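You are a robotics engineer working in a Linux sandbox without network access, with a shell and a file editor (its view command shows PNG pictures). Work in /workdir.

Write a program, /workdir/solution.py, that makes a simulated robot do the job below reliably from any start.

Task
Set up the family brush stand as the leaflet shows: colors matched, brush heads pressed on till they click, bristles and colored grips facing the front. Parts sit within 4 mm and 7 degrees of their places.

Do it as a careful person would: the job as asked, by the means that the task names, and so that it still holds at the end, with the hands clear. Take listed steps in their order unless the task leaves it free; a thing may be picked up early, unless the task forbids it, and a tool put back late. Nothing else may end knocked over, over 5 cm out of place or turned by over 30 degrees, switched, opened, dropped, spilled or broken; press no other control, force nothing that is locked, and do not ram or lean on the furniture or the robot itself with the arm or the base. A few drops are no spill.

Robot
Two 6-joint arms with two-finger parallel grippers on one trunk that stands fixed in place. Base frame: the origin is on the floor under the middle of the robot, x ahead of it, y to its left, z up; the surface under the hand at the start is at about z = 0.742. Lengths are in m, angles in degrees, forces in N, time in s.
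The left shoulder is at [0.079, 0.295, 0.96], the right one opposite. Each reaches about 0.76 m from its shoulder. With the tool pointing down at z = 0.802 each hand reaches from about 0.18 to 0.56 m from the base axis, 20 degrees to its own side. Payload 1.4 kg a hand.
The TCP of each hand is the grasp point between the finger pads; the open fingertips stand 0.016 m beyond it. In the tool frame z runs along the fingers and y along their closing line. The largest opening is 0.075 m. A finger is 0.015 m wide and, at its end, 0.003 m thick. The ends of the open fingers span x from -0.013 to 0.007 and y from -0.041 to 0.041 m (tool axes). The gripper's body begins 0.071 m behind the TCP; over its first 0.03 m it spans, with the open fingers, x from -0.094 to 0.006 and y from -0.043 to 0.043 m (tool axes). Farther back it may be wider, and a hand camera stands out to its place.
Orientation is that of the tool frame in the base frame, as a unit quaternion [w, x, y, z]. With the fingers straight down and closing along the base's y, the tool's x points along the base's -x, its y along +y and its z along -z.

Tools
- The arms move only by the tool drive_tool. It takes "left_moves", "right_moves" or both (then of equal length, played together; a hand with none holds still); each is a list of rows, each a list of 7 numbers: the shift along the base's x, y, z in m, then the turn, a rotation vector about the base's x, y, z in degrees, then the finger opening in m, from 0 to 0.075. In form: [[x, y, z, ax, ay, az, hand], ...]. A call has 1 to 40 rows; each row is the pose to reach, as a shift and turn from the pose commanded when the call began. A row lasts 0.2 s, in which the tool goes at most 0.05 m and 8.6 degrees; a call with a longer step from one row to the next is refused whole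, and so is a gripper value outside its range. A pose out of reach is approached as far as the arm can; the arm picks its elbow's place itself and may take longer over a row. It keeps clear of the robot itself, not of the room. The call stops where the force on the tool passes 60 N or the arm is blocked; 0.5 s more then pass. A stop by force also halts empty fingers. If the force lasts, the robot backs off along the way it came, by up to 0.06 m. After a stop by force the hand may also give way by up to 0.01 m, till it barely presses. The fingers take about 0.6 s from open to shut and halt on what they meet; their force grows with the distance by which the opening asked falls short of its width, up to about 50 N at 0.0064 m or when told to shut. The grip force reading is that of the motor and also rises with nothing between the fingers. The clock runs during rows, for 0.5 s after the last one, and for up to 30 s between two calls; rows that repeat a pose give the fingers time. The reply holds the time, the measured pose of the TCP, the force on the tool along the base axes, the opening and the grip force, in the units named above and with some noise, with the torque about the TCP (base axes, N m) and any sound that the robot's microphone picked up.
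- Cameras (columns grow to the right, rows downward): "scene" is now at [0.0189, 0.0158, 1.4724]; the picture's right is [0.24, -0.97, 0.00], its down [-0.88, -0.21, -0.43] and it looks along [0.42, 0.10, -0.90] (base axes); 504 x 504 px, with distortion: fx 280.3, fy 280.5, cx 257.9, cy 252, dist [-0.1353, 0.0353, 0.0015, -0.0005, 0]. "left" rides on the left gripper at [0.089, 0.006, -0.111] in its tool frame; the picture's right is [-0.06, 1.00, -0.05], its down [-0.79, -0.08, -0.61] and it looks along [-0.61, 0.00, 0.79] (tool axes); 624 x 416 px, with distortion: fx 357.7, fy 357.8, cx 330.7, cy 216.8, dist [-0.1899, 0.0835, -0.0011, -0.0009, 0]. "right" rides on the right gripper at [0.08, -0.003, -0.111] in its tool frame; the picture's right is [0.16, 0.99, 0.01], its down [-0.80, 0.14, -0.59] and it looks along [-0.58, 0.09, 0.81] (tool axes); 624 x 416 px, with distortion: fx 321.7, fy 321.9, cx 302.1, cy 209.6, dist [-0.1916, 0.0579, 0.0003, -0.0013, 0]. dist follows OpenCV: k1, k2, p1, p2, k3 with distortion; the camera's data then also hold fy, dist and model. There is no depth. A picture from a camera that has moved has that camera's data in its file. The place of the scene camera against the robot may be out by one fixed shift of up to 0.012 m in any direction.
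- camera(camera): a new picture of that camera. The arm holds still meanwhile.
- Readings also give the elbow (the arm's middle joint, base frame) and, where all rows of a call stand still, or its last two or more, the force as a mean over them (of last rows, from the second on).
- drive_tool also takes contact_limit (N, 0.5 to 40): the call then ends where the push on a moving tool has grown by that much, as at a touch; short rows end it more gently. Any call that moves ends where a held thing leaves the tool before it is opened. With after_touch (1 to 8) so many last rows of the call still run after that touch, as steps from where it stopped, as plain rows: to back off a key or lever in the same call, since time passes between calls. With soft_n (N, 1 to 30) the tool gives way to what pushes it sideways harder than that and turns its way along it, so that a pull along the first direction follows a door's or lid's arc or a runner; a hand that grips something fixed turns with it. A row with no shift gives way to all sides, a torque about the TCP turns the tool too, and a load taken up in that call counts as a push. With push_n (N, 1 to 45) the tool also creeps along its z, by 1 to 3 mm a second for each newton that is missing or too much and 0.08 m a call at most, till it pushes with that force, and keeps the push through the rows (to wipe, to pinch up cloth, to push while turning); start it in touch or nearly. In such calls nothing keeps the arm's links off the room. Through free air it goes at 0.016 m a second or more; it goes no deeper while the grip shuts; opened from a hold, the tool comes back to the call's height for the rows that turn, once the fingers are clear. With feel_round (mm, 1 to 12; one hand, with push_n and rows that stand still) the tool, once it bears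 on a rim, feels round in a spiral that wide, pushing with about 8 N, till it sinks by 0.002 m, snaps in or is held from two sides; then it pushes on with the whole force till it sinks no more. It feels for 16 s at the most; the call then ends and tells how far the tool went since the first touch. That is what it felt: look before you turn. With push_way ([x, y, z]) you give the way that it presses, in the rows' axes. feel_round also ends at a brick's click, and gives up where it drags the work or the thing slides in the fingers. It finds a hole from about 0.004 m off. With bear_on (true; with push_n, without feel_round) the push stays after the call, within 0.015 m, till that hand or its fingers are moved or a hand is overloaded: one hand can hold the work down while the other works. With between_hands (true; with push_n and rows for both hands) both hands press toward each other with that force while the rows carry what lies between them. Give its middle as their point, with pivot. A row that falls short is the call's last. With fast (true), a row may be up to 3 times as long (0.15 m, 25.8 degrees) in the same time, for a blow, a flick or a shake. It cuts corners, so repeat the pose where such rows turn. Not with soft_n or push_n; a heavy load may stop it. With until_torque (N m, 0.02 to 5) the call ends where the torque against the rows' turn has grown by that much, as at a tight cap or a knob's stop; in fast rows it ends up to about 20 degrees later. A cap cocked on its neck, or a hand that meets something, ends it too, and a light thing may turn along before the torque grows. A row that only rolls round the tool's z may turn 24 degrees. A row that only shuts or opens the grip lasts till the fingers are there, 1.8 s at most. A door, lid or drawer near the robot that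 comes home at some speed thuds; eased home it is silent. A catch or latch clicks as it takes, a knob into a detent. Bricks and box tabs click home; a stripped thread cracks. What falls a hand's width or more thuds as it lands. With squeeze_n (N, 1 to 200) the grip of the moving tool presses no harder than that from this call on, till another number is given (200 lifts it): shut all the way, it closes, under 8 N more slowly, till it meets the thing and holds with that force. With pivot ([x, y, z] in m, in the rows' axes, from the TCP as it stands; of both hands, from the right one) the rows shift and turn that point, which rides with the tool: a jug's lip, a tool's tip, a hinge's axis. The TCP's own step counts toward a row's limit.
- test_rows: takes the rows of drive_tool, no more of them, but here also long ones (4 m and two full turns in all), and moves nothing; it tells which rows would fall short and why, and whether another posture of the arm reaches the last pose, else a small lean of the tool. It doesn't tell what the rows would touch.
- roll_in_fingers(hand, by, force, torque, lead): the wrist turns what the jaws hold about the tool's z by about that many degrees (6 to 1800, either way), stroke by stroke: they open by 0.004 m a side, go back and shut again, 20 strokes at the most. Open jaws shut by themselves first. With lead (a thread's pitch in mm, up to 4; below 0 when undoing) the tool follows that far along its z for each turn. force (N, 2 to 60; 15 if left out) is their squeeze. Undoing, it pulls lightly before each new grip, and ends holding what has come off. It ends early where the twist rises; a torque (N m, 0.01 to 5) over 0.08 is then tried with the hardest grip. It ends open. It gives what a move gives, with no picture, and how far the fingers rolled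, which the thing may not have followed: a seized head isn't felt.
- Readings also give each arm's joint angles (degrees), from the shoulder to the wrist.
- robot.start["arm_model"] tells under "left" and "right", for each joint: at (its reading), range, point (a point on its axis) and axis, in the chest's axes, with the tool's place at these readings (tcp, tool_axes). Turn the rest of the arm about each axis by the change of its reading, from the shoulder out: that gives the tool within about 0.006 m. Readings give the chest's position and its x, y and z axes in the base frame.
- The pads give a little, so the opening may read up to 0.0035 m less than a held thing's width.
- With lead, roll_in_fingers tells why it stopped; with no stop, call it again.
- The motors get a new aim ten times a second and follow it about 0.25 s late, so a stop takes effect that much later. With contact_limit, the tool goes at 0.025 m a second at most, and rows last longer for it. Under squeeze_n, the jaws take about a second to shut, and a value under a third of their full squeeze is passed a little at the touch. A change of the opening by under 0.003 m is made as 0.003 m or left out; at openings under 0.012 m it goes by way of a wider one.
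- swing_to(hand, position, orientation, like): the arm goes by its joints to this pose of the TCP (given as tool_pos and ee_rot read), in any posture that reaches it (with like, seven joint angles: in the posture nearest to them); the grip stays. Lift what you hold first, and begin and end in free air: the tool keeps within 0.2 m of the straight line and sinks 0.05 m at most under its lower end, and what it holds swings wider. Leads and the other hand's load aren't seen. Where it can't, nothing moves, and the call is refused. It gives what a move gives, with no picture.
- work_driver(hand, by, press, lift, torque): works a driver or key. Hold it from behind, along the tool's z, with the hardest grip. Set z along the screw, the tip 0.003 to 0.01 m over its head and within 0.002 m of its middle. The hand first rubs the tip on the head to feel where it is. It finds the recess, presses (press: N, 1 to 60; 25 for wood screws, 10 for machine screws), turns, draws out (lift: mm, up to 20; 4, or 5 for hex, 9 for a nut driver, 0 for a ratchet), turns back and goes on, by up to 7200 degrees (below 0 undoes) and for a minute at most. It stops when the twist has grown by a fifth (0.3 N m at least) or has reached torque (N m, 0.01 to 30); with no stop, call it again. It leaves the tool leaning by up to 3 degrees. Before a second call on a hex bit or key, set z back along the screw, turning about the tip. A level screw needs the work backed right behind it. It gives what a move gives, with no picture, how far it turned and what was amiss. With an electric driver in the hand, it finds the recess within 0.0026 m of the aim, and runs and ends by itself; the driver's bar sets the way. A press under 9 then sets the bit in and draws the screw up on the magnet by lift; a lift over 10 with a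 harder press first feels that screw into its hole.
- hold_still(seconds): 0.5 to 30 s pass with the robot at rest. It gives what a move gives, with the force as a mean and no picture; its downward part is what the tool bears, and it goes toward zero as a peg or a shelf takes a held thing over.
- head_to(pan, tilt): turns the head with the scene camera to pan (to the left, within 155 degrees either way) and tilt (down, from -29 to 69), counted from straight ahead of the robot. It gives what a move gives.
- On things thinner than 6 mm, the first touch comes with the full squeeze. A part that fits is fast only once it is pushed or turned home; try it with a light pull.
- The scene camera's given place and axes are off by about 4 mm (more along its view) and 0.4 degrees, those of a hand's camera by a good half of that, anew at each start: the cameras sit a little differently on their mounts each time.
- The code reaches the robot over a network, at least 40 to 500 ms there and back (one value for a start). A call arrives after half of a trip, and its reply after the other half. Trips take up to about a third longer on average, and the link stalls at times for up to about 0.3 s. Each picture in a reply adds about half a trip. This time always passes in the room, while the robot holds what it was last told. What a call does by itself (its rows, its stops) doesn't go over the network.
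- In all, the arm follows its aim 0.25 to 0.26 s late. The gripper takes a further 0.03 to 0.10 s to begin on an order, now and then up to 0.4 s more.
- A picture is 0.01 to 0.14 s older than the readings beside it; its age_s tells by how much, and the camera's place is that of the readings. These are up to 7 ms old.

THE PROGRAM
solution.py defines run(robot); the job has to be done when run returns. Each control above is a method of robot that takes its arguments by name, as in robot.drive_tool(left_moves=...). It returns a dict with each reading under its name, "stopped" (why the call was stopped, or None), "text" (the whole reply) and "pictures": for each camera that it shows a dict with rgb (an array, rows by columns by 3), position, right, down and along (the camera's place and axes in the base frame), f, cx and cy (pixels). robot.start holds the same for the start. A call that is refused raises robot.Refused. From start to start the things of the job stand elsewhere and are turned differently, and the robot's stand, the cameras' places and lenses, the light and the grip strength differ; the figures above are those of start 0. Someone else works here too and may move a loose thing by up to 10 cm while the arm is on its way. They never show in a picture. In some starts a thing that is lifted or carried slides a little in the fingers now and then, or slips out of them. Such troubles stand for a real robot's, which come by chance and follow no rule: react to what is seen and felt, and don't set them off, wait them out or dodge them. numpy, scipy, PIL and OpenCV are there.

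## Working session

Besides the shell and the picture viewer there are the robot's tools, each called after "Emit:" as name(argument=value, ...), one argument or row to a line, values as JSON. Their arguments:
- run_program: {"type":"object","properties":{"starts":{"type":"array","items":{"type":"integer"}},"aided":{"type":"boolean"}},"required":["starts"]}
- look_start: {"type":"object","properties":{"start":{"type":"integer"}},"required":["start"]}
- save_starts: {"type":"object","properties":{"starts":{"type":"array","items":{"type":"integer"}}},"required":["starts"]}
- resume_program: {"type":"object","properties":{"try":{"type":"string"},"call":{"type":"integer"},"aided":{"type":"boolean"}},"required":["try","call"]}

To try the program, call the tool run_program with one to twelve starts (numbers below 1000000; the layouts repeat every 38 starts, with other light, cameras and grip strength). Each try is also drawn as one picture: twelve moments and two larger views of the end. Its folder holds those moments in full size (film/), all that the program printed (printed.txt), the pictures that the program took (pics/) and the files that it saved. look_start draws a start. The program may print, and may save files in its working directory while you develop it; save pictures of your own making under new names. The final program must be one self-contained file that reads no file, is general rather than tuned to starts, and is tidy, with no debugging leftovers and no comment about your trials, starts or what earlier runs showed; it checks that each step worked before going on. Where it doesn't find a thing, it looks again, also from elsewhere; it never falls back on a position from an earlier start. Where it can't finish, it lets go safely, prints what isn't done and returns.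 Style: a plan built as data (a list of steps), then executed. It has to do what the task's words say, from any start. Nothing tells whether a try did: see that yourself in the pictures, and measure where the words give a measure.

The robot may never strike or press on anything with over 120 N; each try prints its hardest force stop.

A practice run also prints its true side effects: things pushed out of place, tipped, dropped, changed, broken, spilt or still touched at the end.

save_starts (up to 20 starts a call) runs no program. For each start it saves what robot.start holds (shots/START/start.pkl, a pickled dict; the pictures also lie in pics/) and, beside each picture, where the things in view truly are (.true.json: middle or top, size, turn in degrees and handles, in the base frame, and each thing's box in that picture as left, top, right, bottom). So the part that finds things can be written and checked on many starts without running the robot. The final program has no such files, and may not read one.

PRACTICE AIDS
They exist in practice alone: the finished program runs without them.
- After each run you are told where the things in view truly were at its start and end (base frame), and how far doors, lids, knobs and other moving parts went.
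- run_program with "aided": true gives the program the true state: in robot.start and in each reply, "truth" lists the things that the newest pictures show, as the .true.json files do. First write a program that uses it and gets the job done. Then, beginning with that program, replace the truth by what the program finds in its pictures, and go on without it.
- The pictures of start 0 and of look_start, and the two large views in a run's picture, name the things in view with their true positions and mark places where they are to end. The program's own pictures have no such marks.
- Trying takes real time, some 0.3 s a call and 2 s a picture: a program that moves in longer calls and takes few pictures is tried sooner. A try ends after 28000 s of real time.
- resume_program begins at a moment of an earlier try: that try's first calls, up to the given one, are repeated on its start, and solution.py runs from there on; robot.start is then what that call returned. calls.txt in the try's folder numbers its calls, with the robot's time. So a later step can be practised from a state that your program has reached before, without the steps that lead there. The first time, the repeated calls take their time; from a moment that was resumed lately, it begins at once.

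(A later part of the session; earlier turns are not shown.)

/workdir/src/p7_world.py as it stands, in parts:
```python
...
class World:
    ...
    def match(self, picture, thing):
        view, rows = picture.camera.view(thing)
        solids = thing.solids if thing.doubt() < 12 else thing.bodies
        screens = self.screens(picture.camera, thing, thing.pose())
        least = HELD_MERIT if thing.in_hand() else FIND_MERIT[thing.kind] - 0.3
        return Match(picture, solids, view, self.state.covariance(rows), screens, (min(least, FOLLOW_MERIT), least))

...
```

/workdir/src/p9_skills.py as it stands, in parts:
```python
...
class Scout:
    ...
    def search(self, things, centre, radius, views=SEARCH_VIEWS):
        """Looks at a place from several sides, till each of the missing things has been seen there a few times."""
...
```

```bash
cd /workdir/tmp; python3 zoom.py 4 340 033_start14:464:head:0,0,35:60 033_start14:470:head:0,0,35:60 033_start14:472:head:0,0,35:70 033_start14:476:head:0,0,35:70 && echo ok; cat ../src/p4_pictures.py
```

```text
ok

# ---------------------------------------------------------------- pictures

# Hue, its leeway and the least saturation of each colour.
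HUES = {'pink': (334, 31, 0.17), 'blue': (222, 22, 0.26), 'green': (110, 36, 0.3), 'yellow': (46, 14, 0.5),
        'orange': (27, 14, 0.55), 'teal': (170, 65, 0.05)}


def ramp(value, edge, width):
    return np.clip((value - edge) / width + 0.5, 0, 1)


def sample(image, pixels):
    flat = np.nan_to_num(pixels).astype(np.float32).reshape(-1, 2)
    padded = np.resize(flat, (len(flat) // 1000 + 1, 1000, 2))
    values = cv2.remap(image, padded, None, cv2.INTER_LINEAR)
    return values.reshape(padded.shape[0] * 1000, -1)[:len(flat)].reshape(pixels.shape[:-1] + image.shape[2:])


class Picture:
    """One picture, with its lens and the maps that the outlines are matched against."""

    def __init__(self, data, camera):
        self.camera, self.rgb = camera, np.asarray(data['rgb'], np.float32)
        self.focal, self.centre = np.array([data['f'], data['fy']]), np.array([data['cx'], data['cy']])
        self.distortion = np.array(data['dist'], float)
        self.size = np.array(self.rgb.shape[1::-1])
        u, _, v = np.linalg.svd(np.array([data['right'], data['down'], data['along']]).T)
        self.given = pose(np.array(data['position']) * 1000, u @ v)
        self.smooth = cv2.GaussianBlur(self.rgb, (0, 0), 0.6)
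        self.linear = cv2.GaussianBlur((self.rgb / 255) ** 2.2, (0, 0), 0.6)
        self.blocked = np.zeros(self.rgb.shape[:2], np.float32)
        self.hsv = hue, saturation, value = np.moveaxis(cv2.cvtColor(self.smooth / 255, cv2.COLOR_RGB2HSV), 2, 0)
        wooden = (hue > 10) & (hue < 68) & (value > 0.5) & (saturation > 0.22) & (saturation < 0.62)
        self.wood = np.percentile(np.append(saturation[wooden], 0.4), 65)
        self.cast = np.percentile(np.append(saturation[(hue > 190) & (hue < 240) & (saturation < 0.42)], [0] * 9000), 75)
        self.maps = {}

    def project(self, points):
        """Pixels of points that are given in the camera's frame."""
        depth = np.maximum(points[..., 2], 1)
        x, y = np.clip(points[..., 0] / depth, -1.6, 1.6), np.clip(points[..., 1] / depth, -1.6, 1.6)
        k1, k2, p1, p2, k3 = self.distortion
        r = x * x + y * y
        gain = np.maximum(1 + r * (k1 + r * (k2 + r * k3)), 0.7)
        return np.stack([x * gain + 2 * p1 * x * y + p2 * (r + 2 * x * x),
                         y * gain + 2 * p2 * x * y + p1 * (r + 2 * y * y)], -1) * self.focal + self.centre

    def shows(self, pixels):
        return ((pixels > 4) & (pixels < self.size - 5)).all(-1) & (sample(self.blocked, pixels) < 0.5)

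    def paint(self, colour, blur=0):
        """How much each pixel looks like the colour, from 0 to 1."""
        if (colour, blur) not in self.maps:
            self.maps[colour, blur] = cv2.GaussianBlur(self.paint(colour), (0, 0), blur) if blur else (
                self.classify(colour) * (1 - self.blocked)).astype(np.float32)
        return self.maps[colour, blur]

    def classify(self, colour):
        if '+' in colour:
            return np.maximum(*map(self.paint, colour.split('+')))
        hue, saturation, value = self.hsv
        if colour == 'dark':
            return ramp(-value, -0.45, 0.2)
        if colour == 'white':
            return ramp(-saturation, 0.08 - self.wood, 0.12) * ramp(value, 0.5, 0.2) * (1 - self.paint('teal'))
        if colour == 'grey':
            return ramp(-saturation, -0.22, 0.1) * ramp(-value, -0.75, 0.2) * (1 - self.paint('teal'))
        rival = {'yellow': self.wood, 'orange': self.wood, 'blue': max(self.cast, 0.25)}.get(colour, -1)
        return self.tinted(colour, rival + 0.08) * (ramp(-value, -0.75, 0.1) if colour == 'teal' else 1)

    def tinted(self, colour, least=0.0):
        """Where the picture has the colour's hue, with at least that saturation."""
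        (hue, saturation, value), (middle, leeway, usual) = self.hsv, HUES[colour]
        return (ramp(-np.abs(wrap(hue - middle)), -leeway, leeway / 2) * ramp(saturation, max(least, usual), 0.1)
                * ramp(value, 0.12, 0.08)).astype(np.float32)

    def grain(self, blur):
        """Direction and clearness of the edges, as cosine and sine of twice their angle."""
        if ('grain', blur) not in self.maps:
            if blur:
                result = cv2.GaussianBlur(self.grain(0), (0, 0), blur) * (1 + blur / 3)
            else:
                gx, gy = (cv2.Sobel(self.smooth, -1, *order) / 8 for order in ((1, 0), (0, 1)))
                xx, xy, yy = (gx * gx).sum(2), (gx * gy).sum(2), (gy * gy).sum(2)
                result = np.dstack([xx - yy, 2 * xy]) * ((1 - self.blocked) / (xx + yy + 120))[..., None]
            self.maps['grain', blur] = result
        return self.maps['grain', blur]

    def across(self, image, pixels, normals, offsets):
        """Contrast along short lines that cross an outline."""
        lines = pixels[:, None] + offsets[:, None] * normals[:, None]
        sideways = normals[:, None, ::-1] * [1, -1]
        values = sum(sample(image, lines + k * sideways) for k in (-1, 0, 1)) / 3
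        return norm(values[:, 3:] - values[:, :-3]) / 1.5

    def edges(self, pixels, normals, reach):
        """How far along its normal the nearest clear edge lies from each pixel, and whether there is one."""
        rows, offsets = np.arange(len(pixels)), np.arange(-reach - 1.25, reach + 1.26, 0.5)
        contrast, middles = self.across(self.smooth, pixels, normals, offsets), offsets[1:-4] + 0.75
        inner = contrast[:, 1:-1]
        peaks = (inner >= contrast[:, :-2]) & (inner > contrast[:, 2:]) & (inner > 3.5)
        best = (peaks * np.sqrt(inner) * np.exp(-0.8 * (middles / reach) ** 2)).argmax(1)
        found = middles[best]
        fine = self.across(self.linear, pixels + found[:, None] * normals, normals, np.arange(-2.25, 2.3, 0.5))
        k = fine[:, 1:-1].argmax(1) + 1
        a, b, c = fine[rows, k - 1], fine[rows, k], fine[rows, k + 1]
        found = found + (k - 3) * 0.5 + np.clip(0.25 * (a - c) / np.minimum(a - 2 * b + c, -1e-9), -0.4, 0.4)
        return found, peaks[rows, best] & self.shows(pixels + found[:, None] * normals)


class Outline:
    """The points of a thing's outline that a picture should show."""

    def __init__(self, picture, solids, view, screens=(), spacing=3.0, cropped=True):
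        """view is the thing's pose in the camera's frame; screens are (solid, pose in that frame)."""
        self.picture, eye = picture, inverse(view)[:3, 3]
        step = max(spacing * norm(eye) / picture.focal[0], 0.6)
        parts = [solid.contour(eye, step) for solid in solids]
        rows = np.vstack(parts)
        colours = np.concatenate([[solid.colour or ''] * len(part) for solid, part in zip(solids, parts)])
        lifted = rows[:, :3] + 0.5 * rows[:, 6:9] + unit(eye - rows[:, :3])
        lifted[:, 2] = np.maximum(lifted[:, 2], np.minimum(rows[:, 2], 30) + 0.5 * (rows[:, 8] < -0.1))
        keep = np.ones(len(rows), bool)
        for solid in solids:
            if isinstance(solid, Solid):
                keep[keep] = ~solid.hides(lifted[keep], eye)
        self.whole = max(keep.sum(), 1)
        if cropped:
            keep &= picture.shows(picture.project(carry(view, rows[:, :3])))
        for solid, frame in screens:
            back = inverse(frame)
            keep[keep] = ~solid.hides(carry(back @ view, lifted[keep]), back[:3, 3])
        self.rows, self.colours = rows[keep], np.where(rows[:, 9] > 0, colours, '')[keep]

    def __len__(self):
        return len(self.rows)

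    def lay(self, view):
        """Pixels, outward normals there, and how each point moves along its normal with a twist of view."""
        points, project = carry(view, self.rows[:, :3]), self.picture.project
        pixels = project(points)
        slopes = np.stack([project(points + 0.01 * axis) - pixels for axis in np.eye(3)], -1) / 0.01
        along, outward = (np.einsum('nij,nj->ni', slopes, self.rows[:, k:k + 3] @ view[:3, :3].T) for k in (3, 6))
        normals = unit(along[:, ::-1] * [1, -1])
        normals *= np.where((normals * outward).sum(1) < 0, -1, 1)[:, None]
        pulls = np.einsum('ni,nij->nj', normals, slopes)
        return pixels, normals, np.c_[pulls, np.cross(points - view[:3, 3], pulls) * RAD]

    def scores(self, view, twists, blur, most=110):
        """How well edges and colours agree with the outline after each of the twists of view."""
        picture, few = self.picture, slice(None, None, len(self) // most + 1)
        normals, colours = self.lay(view)[1][few], self.colours[few]
        arms = self.rows[few, :3] @ view[:3, :3].T
        turned = np.cross(twists[:, None, 3:] * RAD, arms)
        pixels = picture.project(view[:3, 3] + twists[:, None, :3] + arms + turned
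                                 + np.cross(twists[:, None, 3:] * RAD, turned) / 2)
        doubled = np.c_[normals[:, 0] ** 2 - normals[:, 1] ** 2, 2 * normals[:, 0] * normals[:, 1]]
        total = (sample(picture.grain(blur), pixels) * doubled).sum((1, 2)) / len(arms)
        tints = set(colours) - {''}
        for colour in tints:
            chosen, paint = colours == colour, picture.paint(colour, blur)
            inward = normals[chosen] * (1.2 + 0.8 * blur)
            inside, outside = sample(paint, pixels[:, chosen] - inward), sample(paint, pixels[:, chosen] + inward)
            total += (inside - 0.7 * outside).sum(1) / max(chosen.sum(), 8) / len(tints)
        return total

    def search(self, view, covariance):
        """The twist of view that matches best among those that the covariance makes likely."""
        values, vectors = np.linalg.eigh(covariance)
        root = vectors * np.sqrt(np.maximum(values, 0))
        self.spread = spread = np.sqrt(((self.lay(view)[2] @ root) ** 2).sum(1).mean())
        parents, width = np.zeros((1, 6)), 1.3
        while spread * width > 0.9:
            count = int(np.clip(250 * spread * width, 300, 2500))
            tries = parents[RANDOM.integers(len(parents), size=count)] + width * RANDOM.normal(size=(count, 6))
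            tries = np.vstack([parents, tries])
            blur = max(k for k in (0, 1, 2, 4) if k <= spread * width / 4)
            merit = self.scores(view, tries @ root.T, blur) - 0.004 * (tries ** 2).sum(1)
            parents, width = tries[np.argsort(-merit)[:8]], width * 0.5
        return root @ parents[0]
```

View /workdir/tmp/a.png

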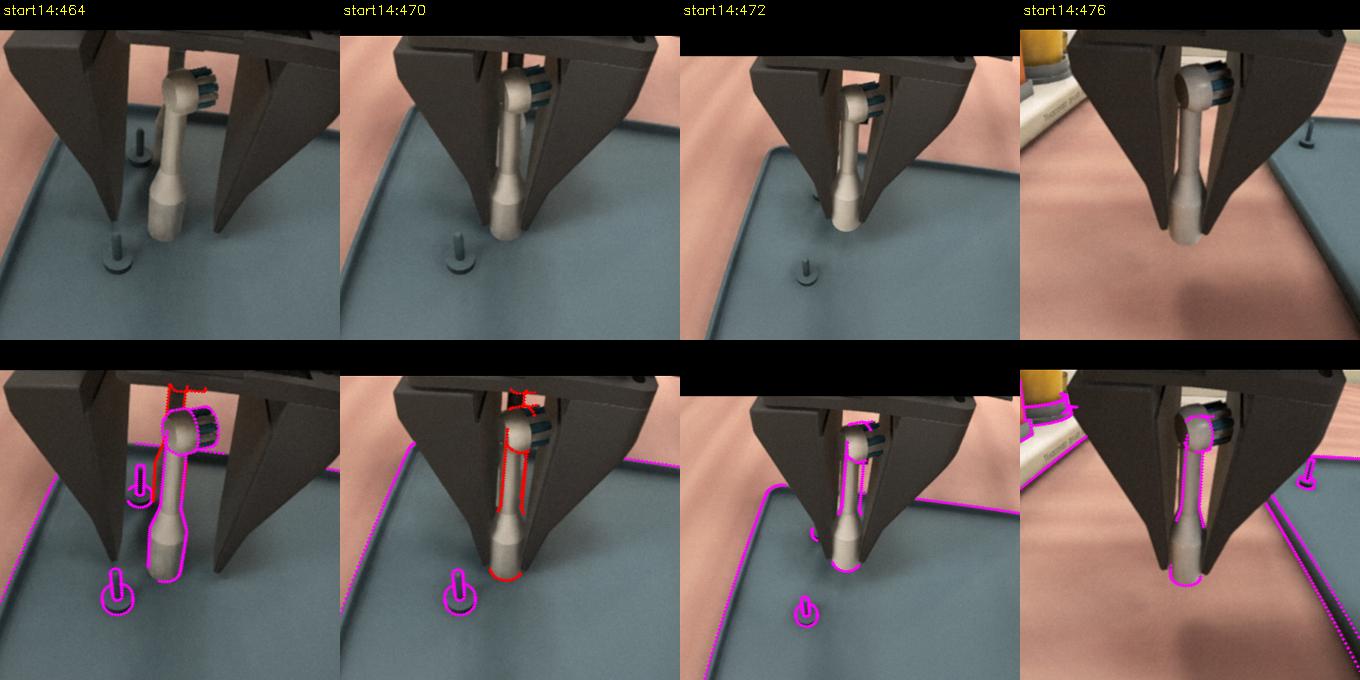

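```bash
cd /workdir; cat src/p5_filter.py
```

```text
# ---------------------------------------------------------------- estimation

class Filter:
    """A Kalman filter over everything that is not known exactly."""

    def __init__(self):
        self.x, self.P = np.zeros(0), np.zeros((0, 0))

    def add(self, sigmas, means=0.0):
        slots = len(self.x) + np.arange(len(sigmas))
        self.x, self.P = np.pad(self.x, (0, len(slots))), np.pad(self.P, (0, len(slots)))
        self.x[slots] = means
        self.loosen(slots, sigmas)
        return slots

    def loosen(self, slots, sigmas):
        self.P[slots, slots] += np.square(sigmas)

    def fade(self, slots, sigmas, keep=0.0):
        """Keeps only that share of what is known about the slots."""
        self.x[slots] *= keep
        self.P[slots] *= keep
        self.P[:, slots] *= keep
        self.loosen(slots, np.multiply(sigmas, np.sqrt(1 - keep ** 2)))

    def pick(self, slots, weights=None):
        rows = np.zeros((len(slots) if weights is None else len(weights), len(self.x)))
        rows[:, slots] = np.eye(len(slots)) if weights is None else weights
        return rows

    def recast(self, slots, rows):
        """Lets the slots stand for the error of rows @ x from now on."""
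        mapping = np.eye(len(self.x))
        mapping[slots] = rows
        self.x[slots], self.P = 0, mapping @ self.P @ mapping.T

    def covariance(self, rows):
        return rows @ self.P @ rows.T

    def update(self, rows, information, pull):
        """Takes in a measurement of rows @ x, given as its information matrix and vector."""
        link = self.P @ rows.T
        gain = link @ np.linalg.inv(np.eye(len(rows)) + information @ rows @ link)
        self.x = self.x + gain @ pull
        self.P = self.P - gain @ information @ link.T
        self.P = (self.P + self.P.T) / 2

    def tell(self, rows, errors, sigmas):
        weights = 1 / np.square(sigmas)
        self.update(rows, np.diag(weights), weights * errors)


class Thing:
    """A thing of the job. Its pose is kept against its holder: a hand, another thing, or none."""

    def __init__(self, state, kind, colour=None):
        self.state, self.kind, self.colour = state, kind, colour
        self.name, self.slots = ' '.join(filter(None, (colour, kind))), state.add(np.zeros(6))
        self.set_shape(shape(kind, colour))
        self.base, self.holder, self.known, self.seen, self.missed = None, None, False, 0, 0
        self.votes, self.readings, self.failures = np.zeros(len(ROUND)), 0, []

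    def set_shape(self, solids):
        self.solids, self.bodies = solids, [solid for solid in solids if isinstance(solid, Solid)]
        corners = np.vstack([carry(solid.at, [solid.low, solid.high]) for solid in self.bodies])
        self.radius, self.height = np.abs(corners[:, :2]).max(), corners[:, 2].max()

    def put(self, frame, sigmas):
        self.base, self.holder, self.known, self.seen, self.missed = frame, None, True, 0, 0
        self.votes, self.readings = 0 * self.votes, 0
        self.state.fade(self.slots, sigmas)

    def in_hand(self):
        return isinstance(self.holder, Arm)

    def seated(self):
        return isinstance(self.holder, Thing)

    def located(self):
        return self.known and (not self.seated() or self.holder.located())

    def pass_to(self, holder):
        """From now on the thing moves with this holder."""
        frame, rows = self.pose(), self.rows()
        if holder:
            origin = holder.pose()
            rows = both(origin).T @ (rows - lever(frame[:3, 3] - origin[:3, 3]) @ holder.rows())
            frame = inverse(origin) @ frame
        self.state.recast(self.slots, rows)
        if self.in_hand():
            self.holder.held = None
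        self.base, self.holder = frame, holder
        if self.in_hand():
            holder.held = self

    def local(self):
        return nudge(self.base, self.state.x[self.slots])

    def pose(self):
        return self.holder.pose() @ self.local() if self.holder else self.local()

    def rows(self):
        """How the pose changes with the filter's state."""
        if not self.holder:
            return self.state.pick(self.slots)
        tool = self.holder.pose()
        return (self.state.pick(self.slots, both(tool))
                + lever(tool[:3, :3] @ self.local()[:3, 3]) @ self.holder.rows())

    def place(self):
        return self.pose()[:3, 3]

    def middle(self):
        return carry(self.pose(), self.height / 2 * UP)

    def turn_row(self):
        return self.pose()[:3, 2] @ self.rows()[None, 3:]

    def doubt(self):
        """How uncertain the thing's turn about its own axis is."""
        return np.sqrt(self.state.covariance(self.turn_row())[0, 0])

    def loosen(self, sigmas):
        """Allows for a move of that size along and about its holder's axes."""
        self.state.loosen(self.slots, sigmas)

    def let_slide(self, sigmas, drop, swing):
        """Swings the thing between the pads, and allows for a slip of that size and for a drop straight down."""
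        moves, down = lever(self.local()[:3, 3] - PADS), self.holder.pose()[2, :3] * [1, 0, 1]
        spread = np.c_[moves * sigmas, np.r_[drop * down, 0, 0, 0]]
        self.state.P[np.ix_(self.slots, self.slots)] += spread @ spread.T
        self.base = nudge(self.base, swing * moves[:, 4])

    def face(self, angle, sigma):
        """Turns the thing's frame about its axis, and forgets what was known of its turn."""
        self.base = self.base @ turn(2, angle)
        axis = np.r_[0, 0, 0, 100 * self.local()[:3, 2]]
        self.state.P[np.ix_(self.slots, self.slots)] += np.outer(axis, axis)
        self.state.tell(self.turn_row(), [0], [sigma])


class Camera:
    """A camera on a hand, or the scene camera if arm is None."""

    def __init__(self, state, name, data, arm=None):
        self.state, self.name, self.arm = state, name, arm
        given, self.scope = Picture(data, self).given, data['cy'] / data['fy']
        self.mount = inverse(arm.read) @ given if arm else given
        self.floor = np.array([5e-4, 5e-4, 4e-3, 0.15, 0.15, 0.15]) * (1 if arm else 3)
        self.slots = state.add([1.8, 1.8, 2.4, 0.2, 0.2, 0.2] if arm else [8, 8, 8, 0.6, 0.6, 0.6])
        self.shake = [0.15, 0.15, 0.15, 0.04, 0.04, 0.04] if arm else [1, 1, 1, 0.1, 0.1, 0.1]
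        self.jitter, self.finger_views = state.add(self.shake), 0

    def receive(self, data):
        picture = Picture(data, self)
        self.state.fade(self.jitter, self.shake)
        if self.arm:
            self.arm.note(picture.given @ inverse(self.mount))
        else:
            self.mount = picture.given
        return picture

    def block_fingers(self, picture):
        for corners in self.finger_pieces():
            pixels = picture.project(carry(inverse(self.local()), corners))
            cv2.fillConvexPoly(picture.blocked, cv2.convexHull(np.round(pixels).astype(np.int32)), 1)
        picture.blocked, picture.maps = cv2.dilate(picture.blocked, np.ones((5, 5))), {}

    def finger_pieces(self):
        half = self.arm.gap / 2
        for side in (1, -1):
            for piece in zip(FINGER, FINGER[1:]):
                yield np.array([(x, side * (half + y), z) for z, back, thick in piece
                                for x in (FINGER_FRONT, back) for y in (0, thick)])
        yield np.array([(x, y, z) for x in (8, -90) for y in (-half - 24, half + 24, 42, -42) for z in (-69, -95)])

    def local(self):
        return nudge(self.mount, self.state.x[self.slots])

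    def pose(self):
        frame = self.arm.pose() @ self.local() if self.arm else self.local()
        return frame @ nudge(np.eye(4), self.state.x[self.jitter])

    def rows(self):
        shaken = self.state.pick(self.jitter, both(self.pose()))
        if not self.arm:
            return shaken + self.state.pick(self.slots)
        tool = self.arm.pose()
        return (shaken + self.state.pick(self.slots, both(tool))
                + lever(tool[:3, :3] @ self.local()[:3, 3]) @ self.arm.rows())

    def view(self, thing):
        """The thing's pose in this camera's frame, and how it changes with the filter's state."""
        eye, frame = self.pose(), thing.pose()
        return inverse(eye) @ frame, both(eye).T @ (thing.rows() - lever(frame[:3, 3] - eye[:3, 3]) @ self.rows())


class Match:
    """The fit of a thing's outline to a picture, starting from a view with a covariance.

    least is the merit that a good fit needs, or a pair of them: after a narrow and after a wide search.
    """

    def __init__(self, picture, solids, view, covariance, screens, least):
        self.start, self.view, self.good = view, view, False
        self.quality = self.surprise = self.score = self.share = self.merit = 0.0
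        outline = Outline(picture, solids, view, screens)
        self.count = len(outline)
        if self.count < 14:
            return
        distance = norm(view[:3, 3])
        floor = picture.camera.floor * np.r_[[distance] * 3, 1, 1, 1]
        swell = np.hypot(0.2, 0.06 * picture.focal[0] / distance)
        twist = outline.search(view, covariance + np.diag(floor ** 2))
        least = np.interp(outline.spread, [1.5, 5], np.broadcast_to(least, 2))
        for reach in (3, 2, 1.5):
            if reach > 1.5:
                outline = Outline(picture, solids, nudge(view, twist), screens)
            if len(outline) < 14:
                return
            pixels, normals, slopes = outline.lay(nudge(view, twist))
            offsets, found = picture.edges(pixels, normals, reach)
            wanted = offsets + slopes @ twist
            for _ in range(4):
                errors = wanted - slopes @ twist
                weights = found / (1 + (errors / (0.3 * reach)) ** 2) ** 1.5 / (0.1 + 0.002 * len(outline))
                # All edges of one outline may lie a little too far out or in together.
                common = slopes.T @ weights / (weights.sum() + 1 / swell ** 2)
                information = slopes.T @ (weights[:, None] * (slopes - common))
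                softening = np.linalg.inv(np.eye(6) + information * floor ** 2)
                self.information = softening @ information
                self.pull = softening @ (slopes - common).T @ (weights * wanted)
                scaled = np.linalg.solve(np.eye(6) + self.information @ covariance, self.pull)
                twist = covariance @ scaled + floor ** 2 * scaled
        self.view, self.surprise, self.count = nudge(view, twist), twist @ scaled, len(outline)
        self.quality = np.mean(found & (np.abs(wanted - slopes @ twist) < 0.7))
        self.score = outline.scores(self.view, np.zeros((1, 6)), 0)[0]
        self.outline, self.share, self.merit = outline, len(outline) / outline.whole, self.score + self.quality
        self.good = bool(self.quality > 0.42 and self.merit > least and self.surprise < 30)
```

```bash
cd /workdir/tmp; cat > wd.py <<'E'
import re,glob,sys
import numpy as np
for d in sorted(sum([glob.glob('/workdir/runs/'+a) for a in sys.argv[1:]],[])):
    L=open(d+'/out.txt').read().splitlines(); held=None; prev=None
    for i,l in enumerate(L):
        m=re.match(r' grasp \d+ (.*?) (left|right) ',l)
        if m: name=m.group(1); held=None
        if l.startswith('   gap'): held=name
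        if l.startswith(('DONE','TROUBLE','  inspect')): held=None
        e=re.match(r'    (\d+) [lr] (.*?) \[([-\d. ]+)\]',l)
        if e:
            err=np.array(e.group(3).split(),float)
            if held:
                j=i-1
                while L[j].startswith('    wide'):
                    if L[j].startswith('    wide '+held+' '):
                        q=re.search(held.replace(' ','')+r'!?\((.*?)\)',l)
                        print(d[14:],e.group(1),L[j].strip()[5:],q and q.group(1),'err change',np.round(err-prev,1)); break
                    j-=1
            prev=err
E
python3 wd.py '026*' '031*' '033*' | cut -c1-170
```

```text
026_start0 150 green handle 1.92,2->2.45 [-0.3 -0.4 -1.0 0.1 -2.0 0.6] 249,0.93,1.52,13 err change [-0.7  1.1  0.  -1.9]
026_start0 316 pink ring 0.72,2->2.32 [-0.1 -1.9 -0.1 0.6 0.0 0.1] 81,0.98,1.34,1 err change [-4.   0.7  1.3  0. ]
026_start1 261 blue handle 0.97,13->1.23 [3.1 -4.2 2.6 -3.3 -10.4 1.1] 253,0.57,0.66,12 err change [ -0.6   1.1  -3.5 -10.6]
026_start1 275 blue handle 1.02,23->1.28 [-0.5 -1.3 2.7 1.6 -8.3 6.2] 189,0.64,0.64,25 err change [  0.6   2.6  -1.8 144.3]
026_start1 428 blue ring 1.65,0->1.93 [0.1 -0.2 1.9 1.0 -0.1 -0.1] 75,0.83,1.10,1 err change [ 1.7 -1.  -1.2  0. ]
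026_start1 706 head 2.02,29->2.30 [0.3 -0.2 0.6 -0.2 8.9 4.1] 154,0.86,1.43,16 err change [  1.1  -0.5   1.  -20.3]
026_start1 794 head 0.48,1->2.05 [-3.0 -2.4 5.6 0.2 -0.2 -0.1] 127,0.16,0.25,5 err change [-2.6  4.  15.  -4.9]
026_start2 356 green ring 1.52,3->1.82 [0.3 -0.0 -0.2 3.3 2.0 -0.1] 84,0.63,1.19,1 err change [-0.3 -0.8  1.2  0. ]
026_start37 76 floss 2.31,3->2.63 [0.5 0.4 1.4 -4.5 0.7 0.3] 89,0.90,1.73,7 err change [-1.4 -1.   0.2  0.3]
026_start37 583 green ring 0.49,1->1.92 [0.0 1.5 -0.2 0.0 -0.4 -1.0] 77,0.66,1.26,4 err change [ 0.3  0.6 -0.5  0. ]
026_start4 41 floss 1.40,2->2.10 [-0.5 -4.0 3.7 0.3 -0.3 -0.3] 82,0.94,1.16,4 err change [ 1.4 -0.8  1.1  0.6]
026_start4 558 pink ring 1.61,0->1.91 [0.1 0.5 -1.0 6.7 5.7 -0.9] 83,0.64,1.27,4 err change [-0.7  0.7  1.2  0. ]
026_start4 620 blue ring 1.39,1->1.65 [0.1 1.0 -0.4 7.1 -5.8 0.2] 78,0.73,0.92,3 err change [0.7 0.4 1.  0. ]
026_start6 96 saucer 1.64,2->1.97 [-0.0 -0.2 -0.4 1.6 -0.1 -0.2] 132,0.54,1.44,0 err change [ 0.   0.5 -0.7  0. ]
026_start6 252 green handle 1.26,17->1.59 [0.4 -6.1 -8.8 -2.4 -6.5 2.4] 196,0.53,1.06,19 err change [-1.9  0.4 -3.9 -8.3]
026_start6 393 green ring 1.80,0->2.14 [0.1 -0.4 2.1 1.0 -0.0 -0.2] 74,0.78,1.35,1 err change [-1.6 -8.5  4.8  0. ]
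026_start6 437 blue ring 1.79,1->2.13 [0.2 -0.5 2.4 0.8 -0.4 0.2] 70,0.83,1.30,1 err change [ 2.6 -2.   0.5  0. ]
026_start6 667 head 0.53,2->2.06 [-7.2 0.4 10.5 -0.5 -1.4 -0.3] 129,0.05,0.08,3 err change [  2.  -13.6  13.9   2.1]
026_start6 712 head 1.40,8->1.68 [0.5 -0.6 -2.5 2.1 -2.1 -0.4] 81,0.73,0.95,3 err change [ 0.7 -3.   3.6  7.9]
026_start6 721 head 1.20,4->1.85 [-0.1 1.5 -1.4 5.8 -1.3 -0.6] 82,0.76,1.09,3 err change [-0.1 -0.6 -0.4  2.5]
026_start6 730 head 1.36,3->1.87 [-0.0 1.1 -1.9 4.5 -0.1 -0.2] 80,0.78,1.09,1 err change [-0.8  1.4  0.7 -0.7]
031_start1 46 floss 2.09,1->2.43 [-0.0 -0.4 1.7 1.4 -0.0 0.0] 66,0.83,1.60,1 err change [ 2.7 -1.  -1.2 -0.2]
031_start1 65 floss 2.25,0->2.64 [-0.3 1.9 -3.2 3.5 0.1 -0.3] 58,0.95,1.69,3 err change [ 0.6 -0.5  2.3  0.4]
031_start13 47 floss 1.92,4->2.25 [-0.2 -2.0 -2.2 5.2 -0.2 -0.6] 87,0.68,1.57,4 err change [ 0.9 -2.5 -0.9 -0.3]
031_start13 445 blue ring 0.44,0->2.40 [-0.2 0.6 -1.2 8.0 12.2 -1.7] 67,0.97,1.43,14 err change [-1.   0.1  0.4  0. ]
031_start13 506 green ring 1.42,0->1.89 [0.0 -0.1 0.0 0.0 -0.5 0.2] 62,0.73,1.17,0 err change [-0.8 -0.1 -0.5  0. ]
031_start26 222 blue handle 1.65,0->2.16 [-0.1 -0.2 0.4 -1.2 -12.1 6.8] 260,0.92,1.23,11 err change [  0.9  -0.5  -0.6 -13.8]
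031_start26 468 blue ring 1.60,1->2.01 [-0.0 0.2 0.6 -5.3 3.5 -2.1] 65,0.83,1.18,4 err change [ 0.6  0.2 -0.4  0. ]
031_start26 526 pink ring 1.52,0->2.04 [-0.0 0.6 -1.2 8.6 -7.2 1.0] 67,0.73,1.31,10 err change [-0.2  0.6  0.3  0. ]
031_start26 601 blue handle 0.59,3->0.93 [1.1 2.5 5.9 -4.7 1.7 -0.9] 30,0.47,0.46,12 err change [-1.5  1.  -1.8  1.9]
031_start26 629 blue handle 0.58,5->1.02 [-2.4 -27.0 22.6 -6.6 0.5 0.3] 19,0.42,0.60,15 err change [ -6.4   5.5 -35.   -1.2]
031_start26 649 blue handle 1.59,2->1.81 [-0.6 -2.5 -1.0 -0.4 0.0 -0.4] 50,0.68,1.13,2 err change [-3.   2.6 23.4  0. ]
031_start37 70 floss 2.14,3->2.60 [0.6 0.5 2.1 -5.5 1.0 0.3] 88,0.94,1.66,6 err change [-0.5  0.5  0.5  0.6]
031_start37 72 floss 2.15,0->2.58 [0.0 -0.2 0.4 0.5 0.2 0.1] 89,0.91,1.67,0 err change [ 0.5  0.9 -0.9 -0.6]
031_start37 438 blue ring 1.69,1->2.04 [-0.1 1.2 0.0 0.0 5.2 -0.6] 76,0.79,1.25,4 err change [-1.4 -0.3  1.5  0. ]
031_start37 450 blue ring 1.84,1->2.09 [0.0 0.1 -0.0 0.1 -0.8 0.2] 75,0.80,1.29,1 err change [-0.3 -0.4  0.2  0. ]
031_start37 454 blue ring 1.84,0->2.07 [0.0 -0.0 -0.0 0.0 -0.5 0.2] 77,0.79,1.28,1 err change [ 0.3  0.4 -0.1  0. ]
031_start37 706 head 1.50,0->1.76 [0.0 0.3 -0.8 -0.7 -0.1 -0.0] 83,0.87,0.90,2 err change [-0.5 -0.9  0.9  0. ]
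031_start4 116 cup 0.76,5->1.93 [-0.4 5.0 -2.2 -1.7 -2.2 1.0] 180,0.69,1.24,14 err change [ 2.  -1.8 -1.   0. ]
031_start4 841 head 1.24,1->1.68 [0.1 0.7 1.3 -7.5 0.4 0.6] 67,0.82,0.86,8 err change [ 0.9  0.2  0.6 -0.8]
031_start6 44 floss 1.41,19->1.91 [0.1 -1.6 1.6 -0.2 0.3 0.2] 91,0.87,1.04,1 err change [ 2.5 -0.1  0.6  1.2]
031_start6 151 green handle 1.73,1->2.17 [0.0 -1.6 2.1 -0.6 2.7 -1.4] 273,0.79,1.38,21 err change [ 1.6 -1.9 -0.6 -1.2]
031_start6 253 green ring 1.77,1->2.16 [0.1 -0.4 1.7 1.2 -0.7 0.1] 71,0.82,1.34,2 err change [-2.9 -0.9  0.4  0. ]
031_start6 300 blue ring 1.49,2->1.76 [-0.1 0.0 0.1 1.8 -0.4 -0.2] 64,0.77,1.00,5 err change [-0.3 -0.2  0.2  0. ]
033_start12 312 blue ring 1.52,1->1.86 [0.3 2.0 -0.7 3.1 -1.3 0.1] 67,0.66,1.21,13 err change [-1.5  1.2  2.1  0. ]
033_start14 42 floss 1.98,2->2.32 [-0.4 0.4 1.5 -3.5 -1.1 -0.3] 99,0.74,1.59,4 err change [-0.4 -0.4  0.1 -0.4]
033_start14 177 blue handle 0.80,34->1.65 [8.5 -1.2 7.7 -2.5 2.9 2.8] 246,0.51,1.14,27 err change [ 0.5 -0.7 -7.8 -0.7]
033_start14 180 blue handle 1.25,3->1.78 [-0.3 2.6 -8.8 1.9 0.4 0.5] 231,0.76,1.02,16 err change [-2.2 -0.7  8.   0.9]
033_start14 251 pink handle 0.53,18->1.66 [8.9 -2.6 6.8 -2.2 3.1 2.9] 230,0.57,1.10,29 err change [ 1.6 -0.7 -9.   0. ]
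033_start14 255 pink handle 1.41,27->1.93 [0.0 4.0 -1.7 -1.0 0.5 0.0] 234,0.69,1.24,5 err change [ 0.7  0.6  4.2 -0.3]
033_start14 283 pink handle 1.75,4->2.07 [-1.3 1.2 -5.5 1.5 -0.0 -0.2] 198,0.87,1.20,8 err change [ 1.3 -0.6  5.9  0.1]
033_start14 472 head 1.29,1->1.67 [-0.7 -2.8 21.3 14.7 1.8 -1.5] 112,0.61,1.06,16 err change [  1.1 -21.  -20.4   0. ]
033_start26 46 floss 1.71,3->2.14 [-1.0 -3.2 -2.8 7.6 -1.1 -0.8] 99,0.86,1.28,9 err change [ 2.2  0.8 -1.4  0.8]
033_start26 560 head 1.31,3->1.73 [0.1 0.8 0.6 -4.5 -0.1 -0.7] 55,0.82,0.92,6 err change [ 2.2  0.7 -0.3  0.2]
033_start31 151 blue handle 1.45,3->1.80 [0.3 2.4 -7.5 3.3 0.6 0.3] 282,0.82,0.98,2 err change [ 1.1 -0.2  6.4  0. ]
033_start31 154 blue handle 1.38,6->2.00 [-2.9 10.4 14.2 -9.8 -0.9 -1.0] 293,0.85,1.15,10 err change [ 3.2 -2.3  0.9  0.6]
033_start31 181 pink handle 1.41,20->2.28 [2.7 -15.9 7.6 0.5 -0.0 1.7] 256,0.86,1.42,8 err change [ 0.2 -0.7  0.1 -1.2]
033_start31 283 pink ring 1.61,1->1.88 [0.1 0.2 -1.4 -3.0 0.3 -1.0] 68,0.78,1.10,14 err change [-1.2 -0.1  0.7  0. ]
033_start31 545 pink ring 1.27,8->1.90 [0.5 -1.4 -0.4 -2.9 6.0 -1.3] 103,0.79,1.12,14 err change [2.  0.2 0.3 0. ]
033_start32 324 pink ring 1.17,8->2.30 [0.0 -0.5 -0.8 6.0 1.3 -1.3] 32,0.88,1.42,5 err change [-1.3  0.8 -5.   0. ]
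033_start37 69 floss 2.38,3->2.75 [0.6 0.5 1.5 -5.4 0.9 0.4] 88,0.98,1.77,5 err change [-1.   0.7 -0.2  0.6]
033_start37 488 blue ring 1.53,0->2.03 [-0.1 1.4 0.2 -0.5 -1.0 0.1] 76,0.79,1.24,5 err change [0.3 0.1 2.5 0. ]
033_start37 645 head 1.33,0->1.73 [0.2 -0.9 -1.9 7.5 0.3 0.7] 62,0.87,0.86,7 err change [-1.1  1.8 -0.4  0.3]
```

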